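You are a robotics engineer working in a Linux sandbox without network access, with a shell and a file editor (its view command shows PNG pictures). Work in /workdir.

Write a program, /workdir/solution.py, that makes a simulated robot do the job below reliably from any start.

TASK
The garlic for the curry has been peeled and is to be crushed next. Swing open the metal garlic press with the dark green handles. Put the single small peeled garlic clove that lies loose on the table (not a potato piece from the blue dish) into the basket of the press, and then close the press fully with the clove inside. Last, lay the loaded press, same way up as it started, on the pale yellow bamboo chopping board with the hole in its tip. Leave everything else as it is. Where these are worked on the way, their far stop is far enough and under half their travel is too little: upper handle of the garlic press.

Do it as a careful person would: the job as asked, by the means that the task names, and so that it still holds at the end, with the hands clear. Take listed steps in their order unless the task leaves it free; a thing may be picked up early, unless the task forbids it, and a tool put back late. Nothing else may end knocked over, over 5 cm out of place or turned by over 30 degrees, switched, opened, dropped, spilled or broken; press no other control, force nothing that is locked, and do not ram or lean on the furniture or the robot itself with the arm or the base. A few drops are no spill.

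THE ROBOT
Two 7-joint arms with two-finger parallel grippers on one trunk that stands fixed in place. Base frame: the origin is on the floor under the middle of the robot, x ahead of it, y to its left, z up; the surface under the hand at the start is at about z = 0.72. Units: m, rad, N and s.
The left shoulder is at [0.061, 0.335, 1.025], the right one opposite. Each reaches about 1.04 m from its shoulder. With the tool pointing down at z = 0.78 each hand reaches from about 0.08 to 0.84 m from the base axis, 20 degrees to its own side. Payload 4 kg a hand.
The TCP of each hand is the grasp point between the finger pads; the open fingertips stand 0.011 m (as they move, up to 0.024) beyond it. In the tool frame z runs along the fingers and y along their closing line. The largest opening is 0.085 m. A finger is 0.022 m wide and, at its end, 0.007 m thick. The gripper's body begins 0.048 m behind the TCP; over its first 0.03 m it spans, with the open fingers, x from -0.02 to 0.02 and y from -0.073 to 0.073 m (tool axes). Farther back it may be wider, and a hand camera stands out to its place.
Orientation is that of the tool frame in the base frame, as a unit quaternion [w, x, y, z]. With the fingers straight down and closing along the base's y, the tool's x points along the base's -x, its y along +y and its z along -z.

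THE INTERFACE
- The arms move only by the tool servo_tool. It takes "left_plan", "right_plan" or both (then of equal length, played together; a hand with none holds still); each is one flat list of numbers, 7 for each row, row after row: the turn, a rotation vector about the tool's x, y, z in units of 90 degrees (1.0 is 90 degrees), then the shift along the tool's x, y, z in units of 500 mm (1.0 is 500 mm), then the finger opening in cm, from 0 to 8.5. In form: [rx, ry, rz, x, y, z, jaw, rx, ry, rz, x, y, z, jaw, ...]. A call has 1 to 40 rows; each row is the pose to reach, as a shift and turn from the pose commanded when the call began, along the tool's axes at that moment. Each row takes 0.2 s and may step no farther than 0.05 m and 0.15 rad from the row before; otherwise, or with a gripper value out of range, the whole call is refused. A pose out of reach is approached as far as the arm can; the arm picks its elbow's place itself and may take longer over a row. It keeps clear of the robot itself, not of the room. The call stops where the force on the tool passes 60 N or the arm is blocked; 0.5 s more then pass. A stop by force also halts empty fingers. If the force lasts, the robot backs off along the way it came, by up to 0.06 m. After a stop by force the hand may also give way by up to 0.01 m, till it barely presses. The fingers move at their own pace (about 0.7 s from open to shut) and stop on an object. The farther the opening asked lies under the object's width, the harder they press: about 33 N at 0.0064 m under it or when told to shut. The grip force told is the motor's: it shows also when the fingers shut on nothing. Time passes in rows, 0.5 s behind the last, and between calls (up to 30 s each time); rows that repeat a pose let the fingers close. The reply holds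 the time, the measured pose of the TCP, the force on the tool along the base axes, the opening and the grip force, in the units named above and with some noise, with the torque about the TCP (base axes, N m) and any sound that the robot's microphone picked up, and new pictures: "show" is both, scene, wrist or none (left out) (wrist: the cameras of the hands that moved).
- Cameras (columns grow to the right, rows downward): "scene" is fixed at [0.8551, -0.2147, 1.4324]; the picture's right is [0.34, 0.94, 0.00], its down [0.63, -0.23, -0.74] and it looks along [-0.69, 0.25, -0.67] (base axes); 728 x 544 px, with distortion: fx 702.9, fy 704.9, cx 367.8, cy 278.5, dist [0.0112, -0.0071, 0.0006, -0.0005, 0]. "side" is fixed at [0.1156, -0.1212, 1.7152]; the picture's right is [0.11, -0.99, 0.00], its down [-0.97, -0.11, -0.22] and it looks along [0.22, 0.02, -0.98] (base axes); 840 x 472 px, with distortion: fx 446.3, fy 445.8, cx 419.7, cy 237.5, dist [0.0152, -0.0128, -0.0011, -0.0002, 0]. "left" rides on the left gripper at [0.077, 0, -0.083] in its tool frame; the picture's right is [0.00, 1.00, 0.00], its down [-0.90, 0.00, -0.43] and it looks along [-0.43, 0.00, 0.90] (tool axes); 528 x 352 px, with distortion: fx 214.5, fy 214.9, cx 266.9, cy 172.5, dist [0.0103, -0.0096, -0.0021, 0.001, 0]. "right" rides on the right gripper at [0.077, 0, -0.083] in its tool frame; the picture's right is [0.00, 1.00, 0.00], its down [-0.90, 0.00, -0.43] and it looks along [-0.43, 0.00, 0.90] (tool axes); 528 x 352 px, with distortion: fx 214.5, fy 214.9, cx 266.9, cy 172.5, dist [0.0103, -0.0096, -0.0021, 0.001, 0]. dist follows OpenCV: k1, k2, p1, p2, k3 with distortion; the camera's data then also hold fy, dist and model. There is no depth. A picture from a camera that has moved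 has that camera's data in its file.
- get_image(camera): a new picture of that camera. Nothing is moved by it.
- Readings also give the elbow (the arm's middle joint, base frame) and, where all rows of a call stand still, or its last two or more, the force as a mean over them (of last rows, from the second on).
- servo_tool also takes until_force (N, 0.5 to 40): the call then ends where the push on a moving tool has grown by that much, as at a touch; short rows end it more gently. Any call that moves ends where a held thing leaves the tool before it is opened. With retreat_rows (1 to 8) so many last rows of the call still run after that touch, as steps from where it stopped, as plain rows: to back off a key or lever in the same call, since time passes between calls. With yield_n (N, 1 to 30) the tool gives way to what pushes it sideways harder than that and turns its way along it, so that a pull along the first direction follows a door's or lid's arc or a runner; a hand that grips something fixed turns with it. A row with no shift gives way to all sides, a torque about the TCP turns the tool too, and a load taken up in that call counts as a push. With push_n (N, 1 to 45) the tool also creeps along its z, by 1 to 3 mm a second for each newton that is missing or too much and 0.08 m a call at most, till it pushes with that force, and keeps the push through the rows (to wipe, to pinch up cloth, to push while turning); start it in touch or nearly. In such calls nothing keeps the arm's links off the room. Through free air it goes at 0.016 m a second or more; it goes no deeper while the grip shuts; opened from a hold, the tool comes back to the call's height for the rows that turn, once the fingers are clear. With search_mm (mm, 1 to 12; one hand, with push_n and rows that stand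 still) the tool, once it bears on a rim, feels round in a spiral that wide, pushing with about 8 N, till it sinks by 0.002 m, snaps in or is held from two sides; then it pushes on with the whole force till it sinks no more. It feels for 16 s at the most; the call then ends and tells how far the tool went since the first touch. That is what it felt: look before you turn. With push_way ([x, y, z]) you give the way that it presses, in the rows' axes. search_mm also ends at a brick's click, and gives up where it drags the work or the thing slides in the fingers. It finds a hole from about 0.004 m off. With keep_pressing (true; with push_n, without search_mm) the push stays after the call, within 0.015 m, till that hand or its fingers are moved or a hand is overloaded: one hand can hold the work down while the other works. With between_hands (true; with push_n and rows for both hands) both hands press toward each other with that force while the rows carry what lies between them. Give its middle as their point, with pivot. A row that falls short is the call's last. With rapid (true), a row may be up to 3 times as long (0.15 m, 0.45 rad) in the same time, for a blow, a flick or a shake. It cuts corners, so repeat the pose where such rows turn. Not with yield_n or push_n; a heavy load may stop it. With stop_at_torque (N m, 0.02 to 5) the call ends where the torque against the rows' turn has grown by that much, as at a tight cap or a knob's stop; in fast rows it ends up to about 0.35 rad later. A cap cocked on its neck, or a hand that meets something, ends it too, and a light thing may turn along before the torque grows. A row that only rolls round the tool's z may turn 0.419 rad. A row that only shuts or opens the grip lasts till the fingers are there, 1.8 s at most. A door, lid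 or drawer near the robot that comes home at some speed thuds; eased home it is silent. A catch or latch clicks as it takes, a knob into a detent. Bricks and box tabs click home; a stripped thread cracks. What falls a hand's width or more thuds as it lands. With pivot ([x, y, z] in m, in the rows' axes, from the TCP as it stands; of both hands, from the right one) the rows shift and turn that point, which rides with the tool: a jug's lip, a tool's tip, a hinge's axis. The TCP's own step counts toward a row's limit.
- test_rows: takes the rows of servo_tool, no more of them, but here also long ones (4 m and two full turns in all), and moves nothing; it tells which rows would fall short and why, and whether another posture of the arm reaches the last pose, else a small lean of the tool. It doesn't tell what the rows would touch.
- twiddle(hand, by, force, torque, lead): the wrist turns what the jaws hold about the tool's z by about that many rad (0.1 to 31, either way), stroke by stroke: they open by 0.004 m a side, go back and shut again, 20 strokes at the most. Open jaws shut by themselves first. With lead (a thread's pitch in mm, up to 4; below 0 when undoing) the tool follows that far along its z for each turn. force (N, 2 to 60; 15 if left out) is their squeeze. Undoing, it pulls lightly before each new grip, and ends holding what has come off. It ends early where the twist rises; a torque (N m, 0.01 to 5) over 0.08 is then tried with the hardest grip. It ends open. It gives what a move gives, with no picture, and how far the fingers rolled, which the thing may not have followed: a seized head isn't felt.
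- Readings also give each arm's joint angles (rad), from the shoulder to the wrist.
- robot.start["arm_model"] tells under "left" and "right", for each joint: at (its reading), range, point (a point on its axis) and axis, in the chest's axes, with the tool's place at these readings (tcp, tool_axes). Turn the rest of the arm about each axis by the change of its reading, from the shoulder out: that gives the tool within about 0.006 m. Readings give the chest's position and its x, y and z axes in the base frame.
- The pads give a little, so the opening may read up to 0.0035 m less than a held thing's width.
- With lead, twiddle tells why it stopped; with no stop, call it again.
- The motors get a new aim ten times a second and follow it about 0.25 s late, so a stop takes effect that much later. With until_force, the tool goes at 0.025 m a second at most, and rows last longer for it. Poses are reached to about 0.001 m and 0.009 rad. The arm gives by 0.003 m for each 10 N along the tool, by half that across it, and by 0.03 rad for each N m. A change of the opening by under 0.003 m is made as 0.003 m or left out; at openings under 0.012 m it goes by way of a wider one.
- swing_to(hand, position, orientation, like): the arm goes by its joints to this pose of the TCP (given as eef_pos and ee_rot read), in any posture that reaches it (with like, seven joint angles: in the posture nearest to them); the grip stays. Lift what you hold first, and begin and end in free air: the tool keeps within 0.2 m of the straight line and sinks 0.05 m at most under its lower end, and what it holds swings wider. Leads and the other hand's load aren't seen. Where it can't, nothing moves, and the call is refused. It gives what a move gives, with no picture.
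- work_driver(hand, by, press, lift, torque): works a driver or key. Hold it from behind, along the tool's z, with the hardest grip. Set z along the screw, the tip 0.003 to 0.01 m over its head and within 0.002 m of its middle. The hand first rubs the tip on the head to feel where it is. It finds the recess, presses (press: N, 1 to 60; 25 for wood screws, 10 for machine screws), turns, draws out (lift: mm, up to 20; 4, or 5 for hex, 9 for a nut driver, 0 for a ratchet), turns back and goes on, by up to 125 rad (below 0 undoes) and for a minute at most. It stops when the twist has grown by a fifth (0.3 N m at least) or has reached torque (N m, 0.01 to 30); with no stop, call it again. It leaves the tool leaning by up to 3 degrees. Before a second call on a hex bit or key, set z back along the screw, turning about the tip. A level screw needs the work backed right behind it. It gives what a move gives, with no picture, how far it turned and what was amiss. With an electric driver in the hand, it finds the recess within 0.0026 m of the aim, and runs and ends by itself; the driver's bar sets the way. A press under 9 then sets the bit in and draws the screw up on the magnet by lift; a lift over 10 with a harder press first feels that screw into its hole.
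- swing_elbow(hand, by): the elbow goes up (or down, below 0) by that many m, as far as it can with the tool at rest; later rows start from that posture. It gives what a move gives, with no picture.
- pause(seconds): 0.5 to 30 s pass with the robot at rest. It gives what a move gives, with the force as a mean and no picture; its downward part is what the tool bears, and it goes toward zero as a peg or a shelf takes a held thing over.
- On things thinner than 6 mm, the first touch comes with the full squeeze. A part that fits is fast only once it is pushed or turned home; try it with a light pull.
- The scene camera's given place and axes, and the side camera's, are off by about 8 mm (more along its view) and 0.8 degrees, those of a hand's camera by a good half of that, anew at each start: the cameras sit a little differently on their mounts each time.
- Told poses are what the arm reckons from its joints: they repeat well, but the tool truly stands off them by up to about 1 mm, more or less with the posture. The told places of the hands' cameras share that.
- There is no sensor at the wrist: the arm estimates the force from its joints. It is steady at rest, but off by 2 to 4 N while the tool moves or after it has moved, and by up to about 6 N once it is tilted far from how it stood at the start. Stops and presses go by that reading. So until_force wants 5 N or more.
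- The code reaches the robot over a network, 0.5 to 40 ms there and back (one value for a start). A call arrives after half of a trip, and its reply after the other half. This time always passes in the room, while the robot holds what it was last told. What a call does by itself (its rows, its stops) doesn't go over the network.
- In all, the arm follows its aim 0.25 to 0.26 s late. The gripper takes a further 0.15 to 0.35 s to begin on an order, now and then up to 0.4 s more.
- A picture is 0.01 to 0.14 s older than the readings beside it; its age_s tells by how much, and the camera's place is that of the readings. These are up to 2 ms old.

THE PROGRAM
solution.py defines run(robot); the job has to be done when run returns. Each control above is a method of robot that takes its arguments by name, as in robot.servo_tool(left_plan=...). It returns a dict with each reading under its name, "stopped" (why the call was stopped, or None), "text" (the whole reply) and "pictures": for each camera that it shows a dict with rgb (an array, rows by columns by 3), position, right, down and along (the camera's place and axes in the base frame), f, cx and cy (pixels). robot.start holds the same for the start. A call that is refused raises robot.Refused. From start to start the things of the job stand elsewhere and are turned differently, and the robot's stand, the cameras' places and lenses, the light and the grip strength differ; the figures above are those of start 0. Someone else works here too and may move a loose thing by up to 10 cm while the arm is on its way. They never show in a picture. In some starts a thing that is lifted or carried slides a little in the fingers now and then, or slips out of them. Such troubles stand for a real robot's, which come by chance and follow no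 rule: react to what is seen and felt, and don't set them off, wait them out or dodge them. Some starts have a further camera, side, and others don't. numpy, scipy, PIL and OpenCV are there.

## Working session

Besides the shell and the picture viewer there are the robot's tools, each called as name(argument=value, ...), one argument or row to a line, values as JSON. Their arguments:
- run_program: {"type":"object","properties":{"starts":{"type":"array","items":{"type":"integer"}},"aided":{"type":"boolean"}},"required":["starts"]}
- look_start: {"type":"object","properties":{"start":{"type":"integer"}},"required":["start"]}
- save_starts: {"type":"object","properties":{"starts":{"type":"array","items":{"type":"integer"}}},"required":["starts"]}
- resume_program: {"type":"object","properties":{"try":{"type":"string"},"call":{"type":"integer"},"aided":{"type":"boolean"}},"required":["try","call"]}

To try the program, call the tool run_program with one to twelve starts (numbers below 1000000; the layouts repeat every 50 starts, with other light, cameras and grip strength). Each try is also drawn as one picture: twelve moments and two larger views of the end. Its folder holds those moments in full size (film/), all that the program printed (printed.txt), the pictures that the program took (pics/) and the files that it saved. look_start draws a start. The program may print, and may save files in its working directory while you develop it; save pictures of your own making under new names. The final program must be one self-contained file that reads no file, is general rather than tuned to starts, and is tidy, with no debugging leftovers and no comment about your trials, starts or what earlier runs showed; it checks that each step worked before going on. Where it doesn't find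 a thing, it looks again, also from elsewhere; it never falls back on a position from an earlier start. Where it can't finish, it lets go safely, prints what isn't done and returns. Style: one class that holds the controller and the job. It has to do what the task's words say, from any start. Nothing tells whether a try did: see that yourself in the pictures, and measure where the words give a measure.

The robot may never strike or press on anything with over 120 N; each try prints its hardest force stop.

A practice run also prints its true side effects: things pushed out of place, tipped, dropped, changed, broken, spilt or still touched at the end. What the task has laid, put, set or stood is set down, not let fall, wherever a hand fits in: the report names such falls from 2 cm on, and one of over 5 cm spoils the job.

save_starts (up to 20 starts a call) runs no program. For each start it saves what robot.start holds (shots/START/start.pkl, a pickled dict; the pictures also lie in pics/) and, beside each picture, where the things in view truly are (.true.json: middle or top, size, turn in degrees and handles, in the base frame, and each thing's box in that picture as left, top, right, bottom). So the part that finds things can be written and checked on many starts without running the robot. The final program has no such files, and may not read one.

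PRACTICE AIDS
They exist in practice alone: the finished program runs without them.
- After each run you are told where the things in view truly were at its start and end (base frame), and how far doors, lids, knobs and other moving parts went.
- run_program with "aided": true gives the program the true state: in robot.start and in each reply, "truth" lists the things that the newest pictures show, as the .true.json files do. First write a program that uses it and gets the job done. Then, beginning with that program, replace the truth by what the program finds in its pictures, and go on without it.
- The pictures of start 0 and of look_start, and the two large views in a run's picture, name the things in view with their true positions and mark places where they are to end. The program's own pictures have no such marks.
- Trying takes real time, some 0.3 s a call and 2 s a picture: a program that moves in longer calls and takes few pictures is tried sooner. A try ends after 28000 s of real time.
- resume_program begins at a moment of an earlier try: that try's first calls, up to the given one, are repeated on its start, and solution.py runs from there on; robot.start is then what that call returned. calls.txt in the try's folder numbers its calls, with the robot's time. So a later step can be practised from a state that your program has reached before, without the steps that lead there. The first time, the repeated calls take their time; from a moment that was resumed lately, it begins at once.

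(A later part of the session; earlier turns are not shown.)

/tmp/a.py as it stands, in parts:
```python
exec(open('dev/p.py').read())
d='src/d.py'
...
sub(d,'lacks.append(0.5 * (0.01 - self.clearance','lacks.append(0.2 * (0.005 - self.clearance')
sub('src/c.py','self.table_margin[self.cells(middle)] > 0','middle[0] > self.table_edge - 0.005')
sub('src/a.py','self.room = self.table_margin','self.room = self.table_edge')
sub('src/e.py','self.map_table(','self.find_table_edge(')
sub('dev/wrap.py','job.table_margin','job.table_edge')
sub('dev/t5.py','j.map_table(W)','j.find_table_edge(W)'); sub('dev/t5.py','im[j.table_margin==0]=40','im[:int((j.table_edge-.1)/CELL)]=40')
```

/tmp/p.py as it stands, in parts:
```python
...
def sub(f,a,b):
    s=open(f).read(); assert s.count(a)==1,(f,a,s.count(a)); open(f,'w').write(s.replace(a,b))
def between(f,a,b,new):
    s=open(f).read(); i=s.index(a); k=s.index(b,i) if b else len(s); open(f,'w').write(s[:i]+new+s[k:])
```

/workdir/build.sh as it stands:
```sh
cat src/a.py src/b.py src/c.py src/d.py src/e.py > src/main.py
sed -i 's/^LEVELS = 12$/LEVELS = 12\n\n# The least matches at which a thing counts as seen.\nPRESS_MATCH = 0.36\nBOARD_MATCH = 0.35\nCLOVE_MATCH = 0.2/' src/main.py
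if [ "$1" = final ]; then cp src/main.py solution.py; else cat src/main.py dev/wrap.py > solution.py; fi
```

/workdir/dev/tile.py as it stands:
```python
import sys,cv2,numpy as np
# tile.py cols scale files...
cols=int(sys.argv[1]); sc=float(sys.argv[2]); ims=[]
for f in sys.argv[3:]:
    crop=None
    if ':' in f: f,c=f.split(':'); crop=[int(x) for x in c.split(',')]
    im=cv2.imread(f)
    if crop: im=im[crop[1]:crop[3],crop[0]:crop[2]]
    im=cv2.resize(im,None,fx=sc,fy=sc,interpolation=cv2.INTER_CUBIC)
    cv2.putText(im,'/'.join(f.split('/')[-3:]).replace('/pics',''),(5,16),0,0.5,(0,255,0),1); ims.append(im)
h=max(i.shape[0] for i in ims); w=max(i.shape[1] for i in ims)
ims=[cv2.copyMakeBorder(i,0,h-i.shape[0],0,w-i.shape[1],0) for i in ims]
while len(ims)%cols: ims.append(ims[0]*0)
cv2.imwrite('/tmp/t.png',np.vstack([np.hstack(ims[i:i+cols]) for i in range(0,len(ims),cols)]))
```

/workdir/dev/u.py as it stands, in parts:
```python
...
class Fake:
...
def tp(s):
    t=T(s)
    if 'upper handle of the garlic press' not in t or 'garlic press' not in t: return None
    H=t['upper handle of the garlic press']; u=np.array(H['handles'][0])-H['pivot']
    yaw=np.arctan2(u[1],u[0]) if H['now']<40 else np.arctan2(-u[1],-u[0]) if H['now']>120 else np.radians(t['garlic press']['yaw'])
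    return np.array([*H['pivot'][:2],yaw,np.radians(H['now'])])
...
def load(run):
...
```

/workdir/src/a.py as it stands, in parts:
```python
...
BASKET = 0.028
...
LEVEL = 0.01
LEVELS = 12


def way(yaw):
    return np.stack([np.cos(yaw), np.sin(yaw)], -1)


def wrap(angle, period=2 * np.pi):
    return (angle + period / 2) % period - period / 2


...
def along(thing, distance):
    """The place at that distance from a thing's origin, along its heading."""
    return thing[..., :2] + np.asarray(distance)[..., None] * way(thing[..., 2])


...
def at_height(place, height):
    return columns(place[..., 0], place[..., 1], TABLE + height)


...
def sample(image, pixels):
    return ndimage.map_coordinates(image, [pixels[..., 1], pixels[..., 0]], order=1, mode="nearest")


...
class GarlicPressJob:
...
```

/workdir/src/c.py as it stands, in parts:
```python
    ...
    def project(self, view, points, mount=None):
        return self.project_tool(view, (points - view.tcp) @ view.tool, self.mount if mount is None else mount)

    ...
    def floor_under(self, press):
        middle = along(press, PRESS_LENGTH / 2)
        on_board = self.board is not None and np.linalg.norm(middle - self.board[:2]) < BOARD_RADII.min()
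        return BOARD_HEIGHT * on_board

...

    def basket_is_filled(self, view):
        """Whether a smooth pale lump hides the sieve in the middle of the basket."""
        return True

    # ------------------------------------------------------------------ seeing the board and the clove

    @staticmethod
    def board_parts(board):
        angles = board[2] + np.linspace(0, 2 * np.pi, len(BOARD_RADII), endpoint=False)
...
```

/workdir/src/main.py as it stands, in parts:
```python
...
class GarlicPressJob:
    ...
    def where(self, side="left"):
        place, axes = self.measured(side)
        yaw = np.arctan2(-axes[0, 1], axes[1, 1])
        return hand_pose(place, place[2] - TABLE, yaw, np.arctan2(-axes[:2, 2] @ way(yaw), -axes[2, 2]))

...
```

View /tmp/t.png

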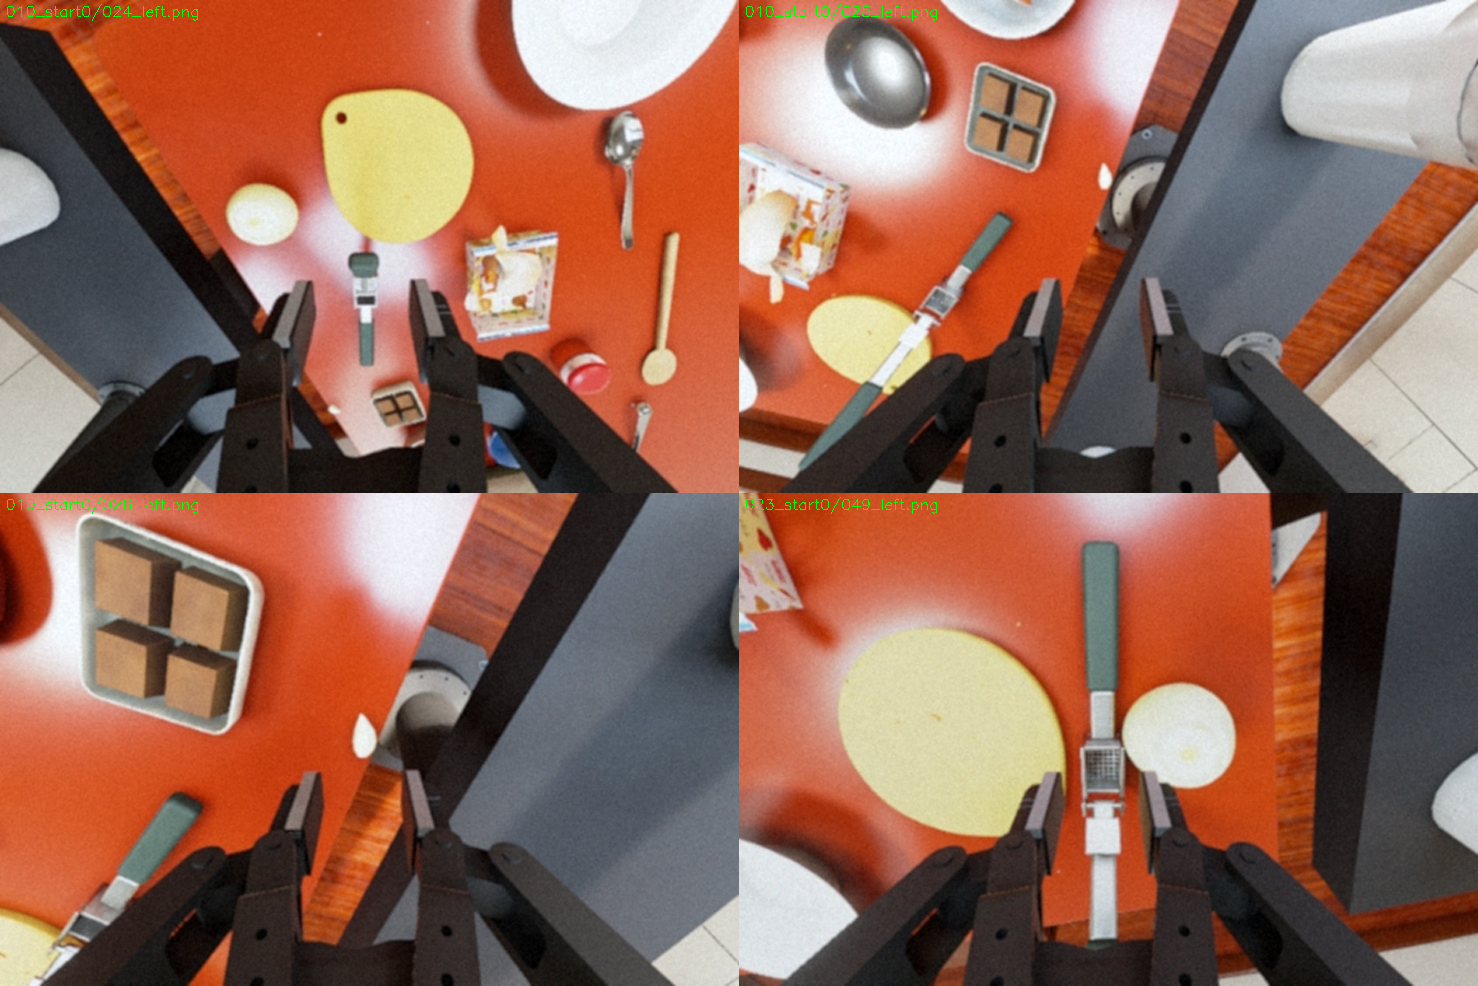

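```bash
cd /workdir; python3 dev/tile.py 2 1.4 runs/010_start0/pics/030_left.png runs/010_start0/pics/031_left.png runs/010_start0/pics/033_left.png runs/010_start0/pics/034_left.png
```

```text
(no output)
```

View /tmp/t.png

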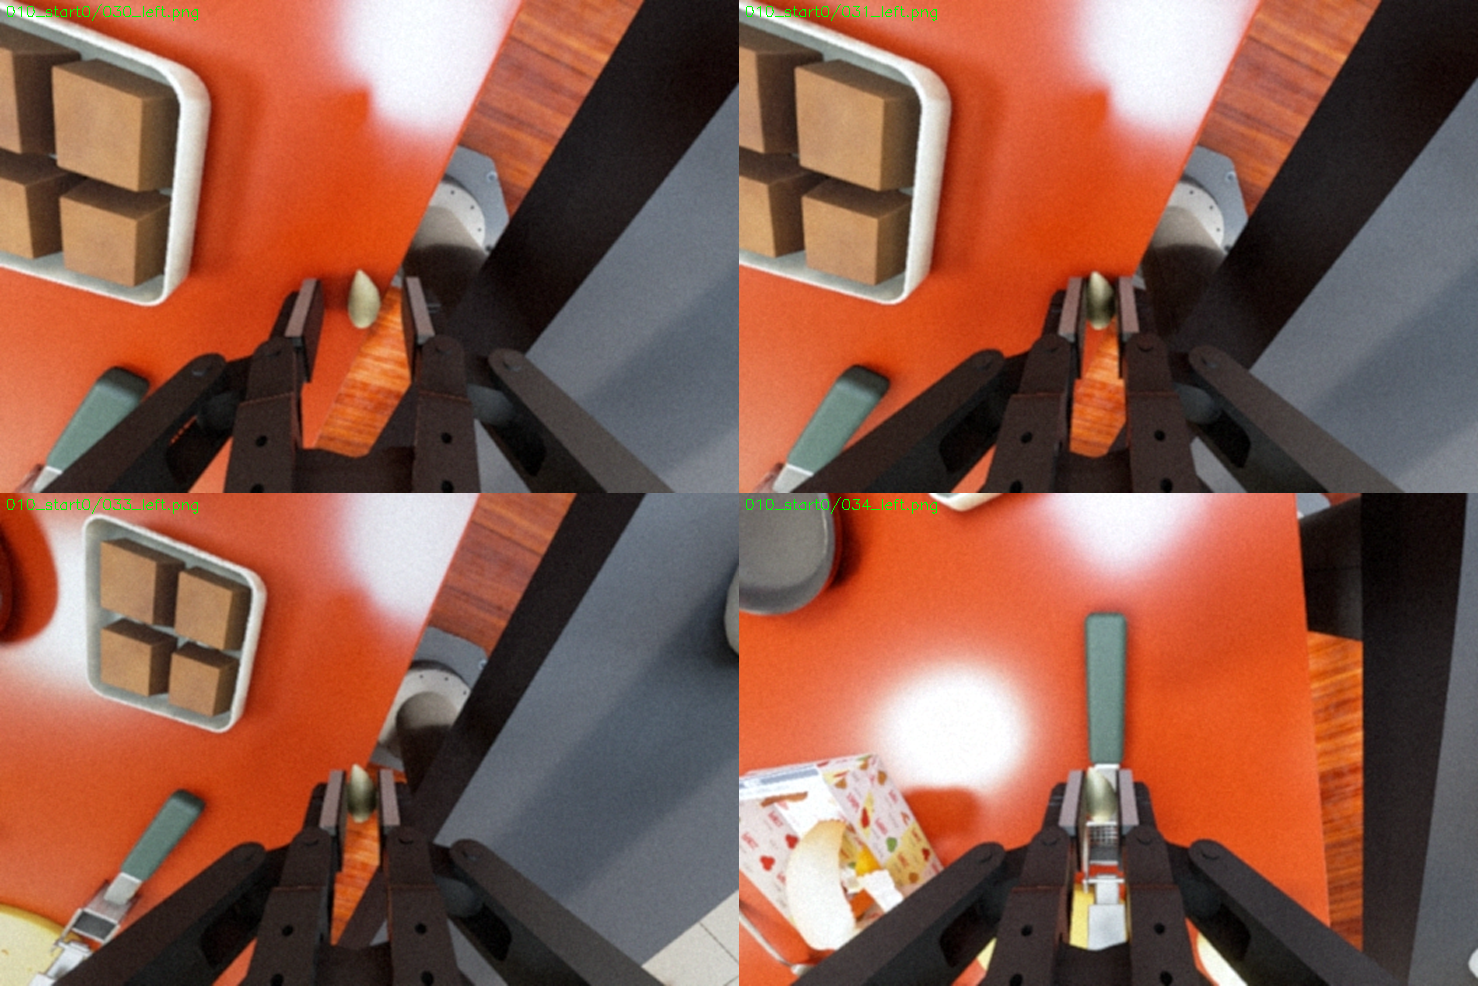

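```bash
cd /workdir; cat > /tmp/e.py <<'EOF'
exec(open('dev/p.py').read())
between('src/c.py','    def basket_is_filled','    # ------------------------------------------------------------------ seeing the board','''    def basket_is_filled(self, view):
        """Whether a smooth pale lump hides the sieve in the middle of the basket."""
        across = np.linspace(-0.005, 0.005, 7)[:, None, None] * way(self.press[2] + np.pi / 2)
        places = along(self.press, BASKET + np.linspace(-0.009, 0.009, 11)) + across
        pixels = self.project(view, at_height(places, self.floor_under(self.press) + 0.012))
        return np.percentile(sample(view.yellow, pixels), 70) > 10

''')
sub('src/a.py','LEVELS = 12\n','''LEVELS = 12

# The least matches at which a thing counts as seen.
PRESS_MATCH = 0.36
BOARD_MATCH = 0.35
CLOVE_MATCH = 0.2
''')
sub('dev/wrap.py','    STEPS = ','''    own = job.basket_is_filled
    def by_truth(view):
        mine = own(view)
        if "truth" not in rec.log[-1]: return mine
        c = [t["centre"] for t in rec.log[-1]["truth"] if t["name"] == "peeled garlic clove" and "centre" in t]
        true = bool(c) and np.linalg.norm(np.array(c[0][:2]) - along(job.press, BASKET)) < 0.015
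        rec.log[-1]["basket"] = (job.press.copy(), bool(mine), bool(true))
        if true != mine: print("BASKET own", mine, "true", true)
        return true
    job.basket_is_filled = by_truth
    STEPS = ''')
EOF
python3 /tmp/e.py; sed -i '/^sed -i/d' build.sh; bash build.sh; python3 -c "import ast;ast.parse(open('solution.py').read())"; cat dev/rep.py
```

```text
# rep.py run : trace with errors against the truth
exec(open('dev/u.py').read())
import re
run=sys.argv[1]; D=pickle.load(open(run+'/log.pkl','rb')); L=D['log']; print('mount',D['mount']*1e3)
for line in open(run+'/trace.txt'):
    w=line.split(); n=int(w[0]); s=L[n]
    m=re.match(r'\d+ \S+ +(\w+) -> (\[.*?\]|\S+) w (\S+) F (\[.*?\]) hand (\[.*?\]) ?(.*)',line)
    if not m: print(line.strip()); continue
    name,val,wd,F,hand,stop=m.groups(); v=np.array(json.loads(val)) if val[0]=='[' else None
    k=n
    while k>0 and not L[k].get('truth'): k-=1
    s=L[k]
    if name=='see_press': print(' ',n,name,None if v is None else (v*[1e3,1e3,57.3,57.3]).round(),err(v,tp(s)))
    elif name=='see_clove': print(' ',n,name,None if v is None else (v*[1e3,1e3,57.3]).round(),err(v,tc(s),np.pi))
    elif name=='see_board': print(' ',n,name,None if v is None else (v*[1e3,1e3,57.3]).round(),err(v,tb(s)))
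    elif name=='work_place': print(' ',n,name,None if v is None else (v*[1e3,1e3,57.3,57.3]).round())
    else: print(' ',n,name,val,'w',wd,'F',F,'h',(np.array(json.loads(hand))*[1e3,1e3,1e3,57.3,57.3]).round(),stop[:50])
```

run_program(
  starts=[0,2,8],
  aided=true,
)

```text
start 0: the program ran to its end; ended at 319 s after 194 calls; force stops 0; side effects: none; picture: runs/024_start0/film.png
truly, at the start (base frame, m): upper handle of the garlic press middle [0.349, -0.057, 0.752], turned to -0.0 degrees (shut 0.0, open 125.0); peeled garlic clove middle [0.233, -0.169, 0.725], turned -69.0 degrees; basket of the garlic press top [0.414, -0.077, 0.726], turned 163.0 degrees; garlic press middle [0.359, -0.06, 0.738], turned 163.0 degrees; bamboo chopping board top [0.478, 0.189, 0.73], turned 90.0 degrees; rice cooker COOK key middle [0.584, -0.489, 0.86], slid to -0.0 (shut 0.0, open 0.002); rice cooker lid middle [0.425, -0.56, 0.901], turned to -0.0 degrees (shut 0.0, open 92.0); rice cooker OFF key middle [0.584, -0.514, 0.86], slid to -0.0 (shut 0.0, open 0.002); onion skin middle [0.53, 0.013, 0.751], turned 86.0 degrees; piece of carrot middle [0.399, -0.304, 0.737], turned -25.0 degrees; piece of carrot middle [0.403, -0.341, 0.738], turned 112.0 degrees; carrot peeling middle [0.54, 0.052, 0.746], turned 94.0 degrees; piece of potato middle [0.533, -0.295, 0.735], turned -87.0 degrees; carrot peeling middle [0.547, 0.061, 0.743], turned 91.0 degrees; blue dish middle [0.545, -0.325, 0.743], turned 90.0 degrees; piece of potato middle [0.516, -0.337, 0.734], turned -41.0 degrees
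truly, at the end (base frame, m): upper handle of the garlic press middle [0.411, 0.15, 0.828], turned to 125.0 degrees (shut 0.0, open 125.0); peeled garlic clove middle [0.363, 0.013, 0.74], turned -112.0 degrees; basket of the garlic press top [0.383, 0.071, 0.726], turned -110.0 degrees; garlic press middle [0.363, 0.016, 0.738], turned -110.0 degrees; bamboo chopping board top [0.478, 0.189, 0.73], turned 90.0 degrees; rice cooker lid middle [0.425, -0.56, 0.901], turned to -0.0 degrees (shut 0.0, open 92.0); onion skin middle [0.53, 0.013, 0.751], turned 86.0 degrees; carrot peeling middle [0.54, 0.052, 0.746], turned 94.0 degrees; onion skin middle [0.546, 0.032, 0.744], turned 90.0 degrees; carrot peeling middle [0.547, 0.061, 0.743], turned 91.0 degrees; outer onion layer middle [0.577, 0.043, 0.751], turned 90.0 degrees; onion end middle [0.529, -0.04, 0.726], turned 110.0 degrees; peeled onion middle [0.31, 0.206, 0.749], turned 130.0 degrees; folded paper box middle [0.564, 0.0, 0.74], turned 79.0 degrees; block of curry roux middle [0.362, -0.171, 0.733], turned 90.0 degrees; block of curry roux middle [0.329, -0.171, 0.733], turned 90.0 degrees
truly, parts that move: upper handle of the garlic press turns from 0 (shut) to 125 (open) degrees: -0 at the start, -0 to 125 on the way, 125 at the end; rice cooker COOK key slides from 0 (shut) to 2 (open) mm: -0 at the start, -0 to -0 on the way, -0 at the end; rice cooker lid turns from 0 (shut) to 92 (open) degrees: -0 at the start, -0 to -0 on the way, -0 at the end; rice cooker OFF key slides from 0 (shut) to 2 (open) mm: -0 at the start, -0 to -0 on the way, -0 at the end; rice cooker WARM key slides from 0 (shut) to 2 (open) mm: -0 at the start, -0 to -0 on the way, -0 at the end; rice cooker MENU key slides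 from 0 (shut) to 2 (open) mm: -0 at the start, -0 to -0 on the way, -0 at the end; dial turns from 0 (shut) to 355 (open) degrees: 0 at the start, 0 to 0 on the way, 0 at the end
While opening the press: the fingers did not close on the press.
While opening the press: the fingers did not close on the upper handle.
While putting the clove into the basket: the press has moved.
While putting the clove into the basket: the clove is nowhere to be seen.
While putting the clove into the basket: the clove is nowhere to be seen.
While putting the clove into the basket: the clove is nowhere to be seen.
While putting the clove into the basket: the clove is nowhere to be seen.
Not done: putting the clove into the basket and what follows it.
calls 195 t 319.0 cpu 22

start 2: the program ran to its end; ended at 121 s after 257 calls; force stops 0; side effects: none; picture: runs/024_start2/film.png
truly, at the start (base frame, m): upper handle of the garlic press middle [0.304, -0.06, 0.752], turned to -0.0 degrees (shut 0.0, open 125.0); peeled garlic clove middle [0.327, -0.182, 0.725], turned 66.0 degrees; basket of the garlic press top [0.312, 0.008, 0.726], turned -96.0 degrees; garlic press middle [0.306, -0.05, 0.738], turned -96.0 degrees; bamboo chopping board top [0.528, 0.139, 0.73], turned 90.0 degrees; small black dish middle [0.52, -0.235, 0.73], turned 90.0 degrees; block of curry roux middle [0.412, -0.221, 0.733], turned 90.0 degrees; block of curry roux middle [0.412, -0.259, 0.733], turned 90.0 degrees; block of curry roux middle [0.379, -0.221, 0.733], turned 90.0 degrees; roux tray middle [0.395, -0.24, 0.73], turned 90.0 degrees; block of curry roux middle [0.379, -0.259, 0.733], turned 90.0 degrees; piece of carrot middle [0.449, -0.354, 0.737], turned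 -25.0 degrees; dial middle [0.69, -0.235, 0.768], turned to 0.0 degrees (shut 0.0, open 355.0); piece of carrot middle [0.413, -0.345, 0.738], turned 109.0 degrees; bamboo chopping board middle [0.519, 0.149, 0.725], turned 116.0 degrees; piece of potato middle [0.583, -0.345, 0.735], turned -87.0 degrees
truly, at the end (base frame, m): upper handle of the garlic press middle [0.429, -0.074, 0.752], turned to -0.0 degrees (shut 0.0, open 125.0); peeled garlic clove middle [0.327, -0.182, 0.725], turned 66.0 degrees; basket of the garlic press top [0.473, -0.021, 0.726], turned -130.0 degrees; garlic press middle [0.436, -0.066, 0.738], turned -130.0 degrees; bamboo chopping board top [0.528, 0.139, 0.73], turned 90.0 degrees; onion skin middle [0.58, -0.037, 0.751], turned 86.0 degrees; block of curry roux middle [0.412, -0.221, 0.733], turned 90.0 degrees; block of curry roux middle [0.379, -0.221, 0.733], turned 90.0 degrees; rice cooker lid middle [0.475, -0.61, 0.901], turned to -0.0 degrees (shut 0.0, open 92.0); onion end middle [0.579, -0.09, 0.726], turned 110.0 degrees; carrot peeling middle [0.59, 0.002, 0.746], turned 94.0 degrees; onion skin middle [0.596, -0.018, 0.744], turned 90.0 degrees; roux tray middle [0.395, -0.24, 0.73], turned 90.0 degrees; block of curry roux middle [0.412, -0.259, 0.733], turned 90.0 degrees; carrot peeling middle [0.597, 0.011, 0.743], turned 91.0 degrees; outer onion layer middle [0.627, -0.007, 0.751], turned 90.0 degrees
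truly, parts that move: upper handle of the garlic press turns from 0 (shut) to 125 (open) degrees: -0 at the start, -0 to -0 on the way, -0 at the end; dial turns from 0 (shut) to 355 (open) degrees: 0 at the start, 0 to 0 on the way, 0 at the end; rice cooker lid turns from 0 (shut) to 92 (open) degrees: -0 at the start, -0 to -0 on the way, -0 at the end; rice cooker COOK key slides from 0 (shut) to 2 (open) mm: -0 at the start, -0 to -0 on the way, -0 at the end; rice cooker OFF key slides from 0 (shut) to 2 (open) mm: -0 at the start, -0 to -0 on the way, -0 at the end
While opening the press: there is no place where the arm can work the press.
While opening the press: there is no place where the arm can work the press.
While opening the press: there is no place where the arm can work the press.
While opening the press: there is no place where the arm can work the press.
Not done: opening the press and what follows it.
calls 258 t 121.0 cpu 10

start 8: the program ran to its end; ended at 26 s after 21 calls; force stops 0; side effects: none; picture: runs/024_start8/film.png
truly, at the start (base frame, m): upper handle of the garlic press middle [0.302, -0.025, 0.752], turned to -0.0 degrees (shut 0.0, open 125.0); peeled garlic clove middle [0.249, 0.055, 0.725], turned -78.0 degrees; basket of the garlic press top [0.367, -0.047, 0.726], turned 162.0 degrees; garlic press middle [0.312, -0.029, 0.738], turned 162.0 degrees; bamboo chopping board top [0.479, 0.239, 0.73], turned 90.0 degrees; rice cooker COOK key middle [0.584, -0.439, 0.86], slid to -0.0 (shut 0.0, open 0.002); piece of potato middle [0.533, -0.245, 0.735], turned -87.0 degrees; dial middle [0.64, -0.135, 0.768], turned to 0.0 degrees (shut 0.0, open 355.0); blue dish middle [0.545, -0.275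, 0.743], turned 90.0 degrees; bamboo chopping board middle [0.469, 0.249, 0.725], turned 116.0 degrees; piece of potato middle [0.516, -0.288, 0.734], turned -41.0 degrees; piece of potato middle [0.575, -0.261, 0.737], turned 41.0 degrees; rice cooker OFF key middle [0.584, -0.464, 0.86], slid to -0.0 (shut 0.0, open 0.002); small black dish middle [0.47, -0.135, 0.73], turned 90.0 degrees; piece of carrot middle [0.399, -0.254, 0.737], turned -25.0 degrees; piece of potato middle [0.558, -0.307, 0.736], turned -125.0 degrees
truly, at the end (base frame, m): upper handle of the garlic press middle [0.302, -0.025, 0.752], turned to -0.0 degrees (shut 0.0, open 125.0); peeled garlic clove middle [0.249, 0.055, 0.725], turned -78.0 degrees; basket of the garlic press top [0.367, -0.047, 0.726], turned 162.0 degrees; garlic press middle [0.312, -0.029, 0.738], turned 162.0 degrees; bamboo chopping board top [0.479, 0.239, 0.73], turned 90.0 degrees; rice cooker lid middle [0.425, -0.51, 0.901], turned to -0.0 degrees (shut 0.0, open 92.0); block of curry roux middle [0.328, -0.121, 0.733], turned 90.0 degrees; block of curry roux middle [0.361, -0.121, 0.733], turned 90.0 degrees; onion skin middle [0.53, 0.062, 0.751], turned 86.0 degrees; roux tray middle [0.345, -0.14, 0.73], turned 90.0 degrees; block of curry roux middle [0.328, -0.159, 0.733], turned 90.0 degrees; block of curry roux middle [0.361, -0.159, 0.733], turned 90.0 degrees; carrot peeling middle [0.54, 0.102, 0.746], turned 94.0 degrees; onion end middle [0.529, 0.01, 0.726], turned 110.0 degrees; peeled onion middle [0.31, 0.256, 0.749], turned 130.0 degrees; onion skin middle [0.546, 0.082, 0.744], turned 90.0 degrees
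truly, parts that move: upper handle of the garlic press turns from 0 (shut) to 125 (open) degrees: -0 at the start, -0 to -0 on the way, -0 at the end; rice cooker COOK key slides from 0 (shut) to 2 (open) mm: -0 at the start, -0 to -0 on the way, -0 at the end; dial turns from 0 (shut) to 355 (open) degrees: 0 at the start, 0 to 0 on the way, 0 at the end; rice cooker OFF key slides from 0 (shut) to 2 (open) mm: -0 at the start, -0 to -0 on the way, -0 at the end; rice cooker lid turns from 0 (shut) to 92 (open) degrees: -0 at the start, -0 to -0 on the way, -0 at the end; rice cooker WARM key slides from 0 (shut) to 2 (open) mm: -0 at the start, -0 to -0 on the way, -0 at the end
While finding the press, the clove and the board: the arm fell short of its aim.
While finding the press, the clove and the board: the arm fell short of its aim.
While finding the press, the clove and the board: the arm fell short of its aim.
While finding the press, the clove and the board: the arm fell short of its aim.
Not done: finding the press, the clove and the board and what follows it.
calls 22 t 26.3 cpu 1
```

```bash
cd /workdir; python3 dev/rep.py runs/024_start0 | head -70; python3 dev/rep.py runs/024_start2 | head -30; cat runs/024_start8/calls.txt | cut -c1-200 | head -30
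```

```text
mount [ 3.9 -2.5 -6.  -7.2 14.2  9.4]
0 0.0 == survey
  9 see_board [475. 193. 116.] [ 3.  -8.2  0.5]
  9 see_press [442. -84. 163.   0.] [-0.4 -1.3  0.2  0. ]
  9 see_clove [ 233. -166.  114.] [-3.2  1.2  2.9]
9 16.6 == open_press
  11 work_place [370.  80. 250.   0.]
  13 see_press [443. -82. 164.   0.] [-1.6 -3.1  1.1  0. ]
  15 see_press [444. -83. 164.   0.] [-2.3 -2.7  1.1  0. ]
18 29.9 == let_go
21 34.2 == open_press
  23 work_place [370.  80. 250.   0.]
  25 see_press [468. -43. 158.   0.] [ 0.8  2.9 -1.4  0. ]
25 35.8 == open_press
  27 work_place [390.  90. 250.   0.]
  29 see_press [473. -38. 160.   0.] [-1.9 -3.6  1.3  0. ]
  31 see_press [470. -37. 160.   0.] [ 1.  -3.6  1.5  0. ]
  34 grasp None w 0.0232 F [0.5, -2.0, 0.2] h [374.  -3.  28. 160.   0.] 
  35 carry None w 0.0227 F [0.6, 0.9, 0.0] h [356.  -6.  48. 250.  -0.] 
  40 set_down None w 0.034 F [0.0, 0.5, -0.1] h [356.  -6.  48. 250.   0.] 
  43 see_press [389.  94. 251.   0.] [-1.4 -4.   1.5  0. ]
43 57.9 == open_press
  44 work_place None
  46 see_press [391.  94. 250.   0.] [-2.5 -1.6  0.6  0. ]
  49 grasp None w 0.0227 F [-2.2, -1.1, 1.8] h [340. -48.  43. 250.  50.] 
  50 swing_handle False w 0.0227 F [-2.5, 0.9, -2.4] h [422. 182. 150. 250. -73.] 
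  54 see_press [388.  94. 252.   0.] [   4.    -3.3    1.5 -125. ]
  56 see_press [387.  91. 251.   0.] [   7.1   -2.4    1.1 -125. ]
56 86.2 == open_press
  57 work_place None
  59 see_press [390.  97. 251.   0.] [   1.1   -1.9    1.  -125. ]
62 99.2 == let_go
65 103.9 == open_press
  66 work_place None
  68 see_press [391. 100. 251. 125.] [-2.6 -1.8  0.7  0. ]
68 106.7 == load_clove
  69 work_place None
  71 see_clove None None
  73 see_clove [ 233. -168.  115.] [-1.1  0.4  4. ]
  75 see_clove None None
  77 see_clove [ 233. -167.  113.] [-1.5  0.6  1.9]
  80 grasp None w 0.0145 F [-0.1, 0.3, -0.1] h [ 233. -167.   27.  113.   -0.] 
  81 carry None w 0.014 F [-1.0, 0.4, -0.7] h [362.  14.  67.  70.   0.] 
  82 see_press [ 303. -153.   70.  125.] [ 265.6    0.9 -179.7    0. ]
82 131.8 == let_go
89 142.0 == load_clove
  95 work_place [400.  70. 245. 125.]
  97 see_press [389. 101. 252. 125.] [-2.9 -4.7  1.7  0. ]
97 148.8 == load_clove
  98 work_place None
  100 see_clove None None
  102 see_clove None None
  104 see_clove None None
  106 see_clove None None
  108 see_clove None None
  110 see_clove None None
  112 see_clove None None
  114 see_clove None None
  116 see_clove None None
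  118 see_clove None None
  120 see_clove None None
120 190.4 == let_go
121 192.0 == load_clove
  122 work_place None
  124 see_clove None None
  126 see_clove None None
  128 see_clove None None
  130 see_clove None None
  132 see_clove None None
  134 see_clove None None
mount [ -0.1  -4.1   5.  -12.5   4.5   1.1]
0 0.0 == survey
  9 see_board [527. 139. 116.] [-1.9 -7.5  0.5]
  9 see_press [315.  39. 264.   0.] [-3.1 -0.5  0.2  0. ]
  9 see_clove [ 326. -182.   71.] [-0.7  0.8  4.5]
9 17.6 == open_press
  11 work_place [380.  80. 250.   0.]
  13 see_press [315.  37. 264.   0.] [-1.  -0.3  0.   0. ]
  15 see_press [364.  25. 267.   0.] [-0.9  0.3 -0.2  0. ]
15 26.2 == open_press
  17 work_place [380.  80. 250.   0.]
  19 see_press [365.  25. 267.   0.] [-0.9  1.1 -0.4  0. ]
  21 see_press [365.  24. 267.   0.] [-0.5  0.9 -0.2  0. ]
  24 grasp None w 0.0232 F [0.0, 1.8, 2.8] h [360. -77.  27.  87.   0.] 
  25 carry None w 0.0232 F [-0.5, 0.3, -1.9] h [344. -16.  48.  70.  -0.] 
  27 set_down None w 0.0344 F [-1.0, 0.9, 1.7] h [345. -16.  27.  70.   0.] 
  30 see_press [378.  80. 251.   0.] [-0.6 -0.7  0.2  0. ]
30 44.8 == open_press
  37 work_place [400.  80. 245.   0.]
  39 see_press [381.  79. 250.   3.] [-0.6  1.5 -0.5  3.4]
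  41 see_press [380.  79. 250.   0.] [-0.4  0.4 -0.2  0. ]
  44 grasp None w 0.0228 F [-0.2, 0.8, 1.2] h [345. -16.  27.  70.   0.] 
  45 carry None w 0.0228 F [-0.4, 0.8, -1.7] h [356. -12.  47.  65.  -0.] 
  47 set_down None w 0.0344 F [-0.2, 2.0, 1.4] h [358. -13.  28.  65.   0.] 
  50 see_press [400.  79. 245.   3.] [-1.2 -0.7  0.2  2.7]
50 60.3 == open_press
  64 work_place [430.  50. 240.   3.]
  66 see_press [400.  79. 245.   3.] [-1.1 -0.1  0.1  2.6]
  68 see_press [400.  79. 245.   0.] [-0.7 -0.1  0.   0. ]
  71 grasp None w 0.0228 F [-0.3, 2.1, 1.4] h [358. -14.  28.  66.   0.] 
1 3.5 s servo_tool
2 6.1 s servo_tool
3 6.1 s get_image
4 8.0 s servo_tool
5 8.8 s servo_tool
6 9.7 s servo_tool
7 11.9 s servo_tool
8 11.9 s get_image
9 13.6 s servo_tool
10 14.4 s servo_tool
11 15.3 s servo_tool
12 17.4 s servo_tool
13 17.5 s get_image
14 19.2 s servo_tool
15 20.0 s servo_tool
16 20.9 s servo_tool
17 23.0 s servo_tool
18 23.1 s get_image
19 24.8 s servo_tool
20 25.5 s servo_tool
21 26.3 s servo_tool
```

```bash
cd /workdir; cat > dev/calls.py <<'EOF'
# calls.py run a b : calls with hand pose, force, stop, joints
exec(open('dev/u.py').read())
run=sys.argv[1]; L=pickle.load(open(run+'/log.pkl','rb'))['log']; j=GarlicPressJob(Fake(L[0]))
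for n in range(int(sys.argv[2]),min(int(sys.argv[3])+1,len(L))):
    s=L[n]; j.reply=s; kw=s.get('kw',{})
    if s['call']=='test_rows': print(n,'test_rows',s['text'][:int(sys.argv[4]) if len(sys.argv)>4 else 200]); continue
    print(n,s['call'][:5],s.get('t'),'rows',len(kw.get('left_plan',[]))//7,kw.get('until_force',''),(j.where()*[1e3,1e3,1e3,57.3,57.3]).round(1),'w',s['left_gripper_width'],'F',s['left_ft_force'],'q',np.round(s['left_joint angles'],2).tolist() if len(sys.argv)>4 else '',(s.get('stopped') or '')[:90], ('P',(tp(s)*[1e3,1e3,57.3,57.3]).round()) if tp(s) is not None and s['call']=='get_image' else '')
EOF
python3 dev/calls.py runs/024_start8 0 9 300; python3 - <<'EOF'
import pickle
L=pickle.load(open('/workdir/runs/024_start8/log.pkl','rb'))['log']
print(L[4]['text'])
print(L[0]['chest position'], L[0]['left_elbow'])
EOF
python3 dev/calls.py runs/024_start2 31 37 600; python3 dev/calls.py runs/024_start0 15 20;  python3 dev/calls.py runs/024_start0 34 42
```

```text
0 start 0.0 rows 0  [480.8 254.1 329.9  -0.   -0.1] w 0.0853 F [0.0, 0.0, 0.0] q [2.45, -0.66, 1.66, 1.53, 0.65, 1.55, 2.35]  
1 servo 3.5 rows 0  [480.8 253.9 329.9   0.   -0.1] w 0.0853 F [-0.8, -0.1, 0.0] q [2.45, -0.66, 1.66, 1.53, 0.65, 1.55, 2.35]  
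2 servo 6.1 rows 10  [329.9 160.1 280.    0.   -0.1] w 0.0853 F [-1.0, -0.3, -0.2] q [2.46, -0.46, 1.5, 1.96, 0.49, 1.25, 2.0]  
3 get_i None rows 0  [329.9 160.1 280.    0.   -0.1] w 0.0853 F [-1.0, -0.3, -0.2] q [2.46, -0.46, 1.5, 1.96, 0.49, 1.25, 2.0]  ('P', array([394., -56., 162.,  -0.]))
4 servo 8.0 rows 12  [330.6  26.8 280.8   0.1   0.1] w 0.0853 F [-1.0, 0.5, -0.8] q [3.06, -0.72, 1.6, 1.71, 0.73, 1.44, 1.58]  
5 servo 8.8 rows 1  [330.6  27.3 280.4   0.1   0.1] w 0.0853 F [-1.1, 0.7, -0.4] q [3.06, -0.72, 1.6, 1.71, 0.73, 1.44, 1.58]  
6 servo 9.7 rows 0  [330.7  27.3 280.4   0.1   0.1] w 0.0853 F [-1.1, 0.2, -0.6] q [3.06, -0.72, 1.6, 1.71, 0.73, 1.44, 1.58]  
7 servo 11.9 rows 8  [329.9 160.  279.2   0.1   0.1] w 0.0853 F [-0.2, -1.6, -0.1] q [2.57, -0.72, 1.31, 1.96, 0.7, 1.44, 1.7]  
8 get_i None rows 0  [329.9 160.  279.2   0.1   0.1] w 0.0853 F [-0.2, -1.6, -0.1] q [2.57, -0.72, 1.31, 1.96, 0.7, 1.44, 1.7]  ('P', array([394., -56., 162.,  -0.]))
9 servo 13.6 rows 12  [330.3  25.8 280.    0.1  -0.1] w 0.0853 F [-1.3, -0.4, -0.7] q [3.07, -0.73, 1.59, 1.71, 0.74, 1.46, 1.56]  
t: 8.0
left_eef_pos: [0.3306, 0.0268, 1.0008]
left_ee_rot: [-0.001, -0.001, 1.0, -0.001]
left_ft_force: [-1.0, 0.5, -0.8]
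left_wrist_torque: [-0.01, 0.06, -0.09]
left_gripper_width: 0.0853
left_gripper_force: 0.0
left_joint angles: [3.061, -0.723, 1.6, 1.71, 0.726, 1.445, 1.58]
left_elbow: [0.3329, 0.3401, 1.3451]
left hand out of reach, approached as far as the arm can: row 6 (row 6: joint 1 at its end (1 is at the shoulder); short by 0.006 m and 0.0 rad)
right_eef_pos: [0.3307, -0.5202, 1.1202]
right_ee_rot: [0.0, 0.002, 1.0, 0.001]
right_ft_force: [-1.8, 0.9, 1.2]
right_wrist_torque: [-0.16, -0.41, 0.09]
right_gripper_width: 0.0853
right_gripper_force: 0.1
right_joint angles: [-1.684, 0.576, -1.81, 1.553, 0.562, 1.716, 3.06]
right_elbow: [0.021, -0.551, 1.381]
left joints allow a turn about the tool's z of: [1.571, -4.712]
chest position: [-0.0, -0.0, 1.0248]
chest axes: [[1.0, 0.0, 0.0], [0.0, 1.0, 0.0], [0.0, 0.0, 1.0]]
[-0.0, -0.0, 1.0248] [0.262, 0.4809, 1.3619]
31 test_rows left hand would fall short: row 6, 7, 8, 9, 12, 13, 14, 15, 16 (row 6: joint 6, 7 at its end (1 is at the shoulder); short by 0.042 m and 0.332 rad; another posture of the arm reaches the last pose)
32 test_rows every row is in reach
33 test_rows left hand would fall short: row 6, 7, 8, 9, 12, 13, 14, 15, 16 (row 6: joint 6, 7 at its end (1 is at the shoulder); short by 0.042 m and 0.314 rad; another posture of the arm reaches the last pose)
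34 test_rows every row is in reach
35 test_rows left hand would fall short: row 6, 7, 8, 9, 10, 11, 12, 13, 14, 15, 16 (row 6: joint 6, 7 at its end (1 is at the shoulder); short by 0.077 m and 0.593 rad; another posture of the arm reaches the last pose)
36 test_rows every row is in reach
37 test_rows every row is in reach
15 get_i None rows 0  [345.4 -55.   94.9 164.1   0.1] w 0.0345 F [-1.1, 0.1, 0.6] q   ('P', array([441., -85., 163.,  -0.]))
16 servo 26.2 rows 2  [345.6 -55.3  75.4 164.1  -0.2] w 0.0345 F [-0.4, -0.2, -0.7] q   
17 servo 28.8 rows 7 11.0 [346.1 -55.5  27.6 164.1  -0.2] w 0.0345 F [-0.6, 1.9, -0.7] q   
18 servo 29.9 rows 1  [345.7 -55.1  27.7 164.3   0.2] w 0.0125 F [-1.1, -0.3, 0.1] q   
19 servo 31.1 rows 1  [345.7 -55.1  27.7 164.3   0.2] w 0.0345 F [-1.0, -0.4, 0.1] q   
20 servo 32.4 rows 4  [346.1 -55.2  67.5 164.3   0.2] w 0.0345 F [-1.0, 0.9, 0.5] q   
34 servo 45.1 rows 1  [373.8  -2.7  27.6 160.3   0.1] w 0.0232 F [0.5, -2.0, 0.2] q   
35 servo 49.5 rows 19  [355.5  -5.9  48.3 250.2  -0.2] w 0.0227 F [0.6, 0.9, 0.0] q   
36 servo 50.6 rows 7 11.0 [355.3  -5.7  48.3 250.1  -0.1] w 0.0227 F [-1.0, 1.8, 1.9] q  stopped in row 3 (left hand): the force on the tool changed by as much as was asked; the c 
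37 servo 51.8 rows 7 11.0 [355.7  -5.9  48.2 250.   -0.2] w 0.0227 F [0.1, 0.8, 0.2] q  stopped in row 3 (left hand): the force on the tool changed by as much as was asked; the c 
38 servo 52.9 rows 7 11.0 [355.6  -5.9  48.2 250.1  -0.2] w 0.0227 F [0.7, 0.9, -0.1] q  stopped in row 3 (left hand): the force on the tool changed by as much as was asked; the c 
39 servo 54.0 rows 7 11.0 [355.8  -6.2  48.1 250.   -0.1] w 0.0227 F [0.5, 0.3, 0.0] q  stopped in row 3 (left hand): the force on the tool changed by as much as was asked; the c 
40 servo 55.1 rows 1  [355.7  -6.4  48.2 250.1   0.3] w 0.034 F [0.0, 0.5, -0.1] q   
41 servo 56.6 rows 5  [355.2  -7.1  98.4 250.1   0.3] w 0.034 F [-1.0, -0.6, -0.9] q   
42 servo 57.9 rows 4  [356.   -4.9 159.8 250.1   0. ] w 0.034 F [0.0, 1.7, 0.3] q   
```

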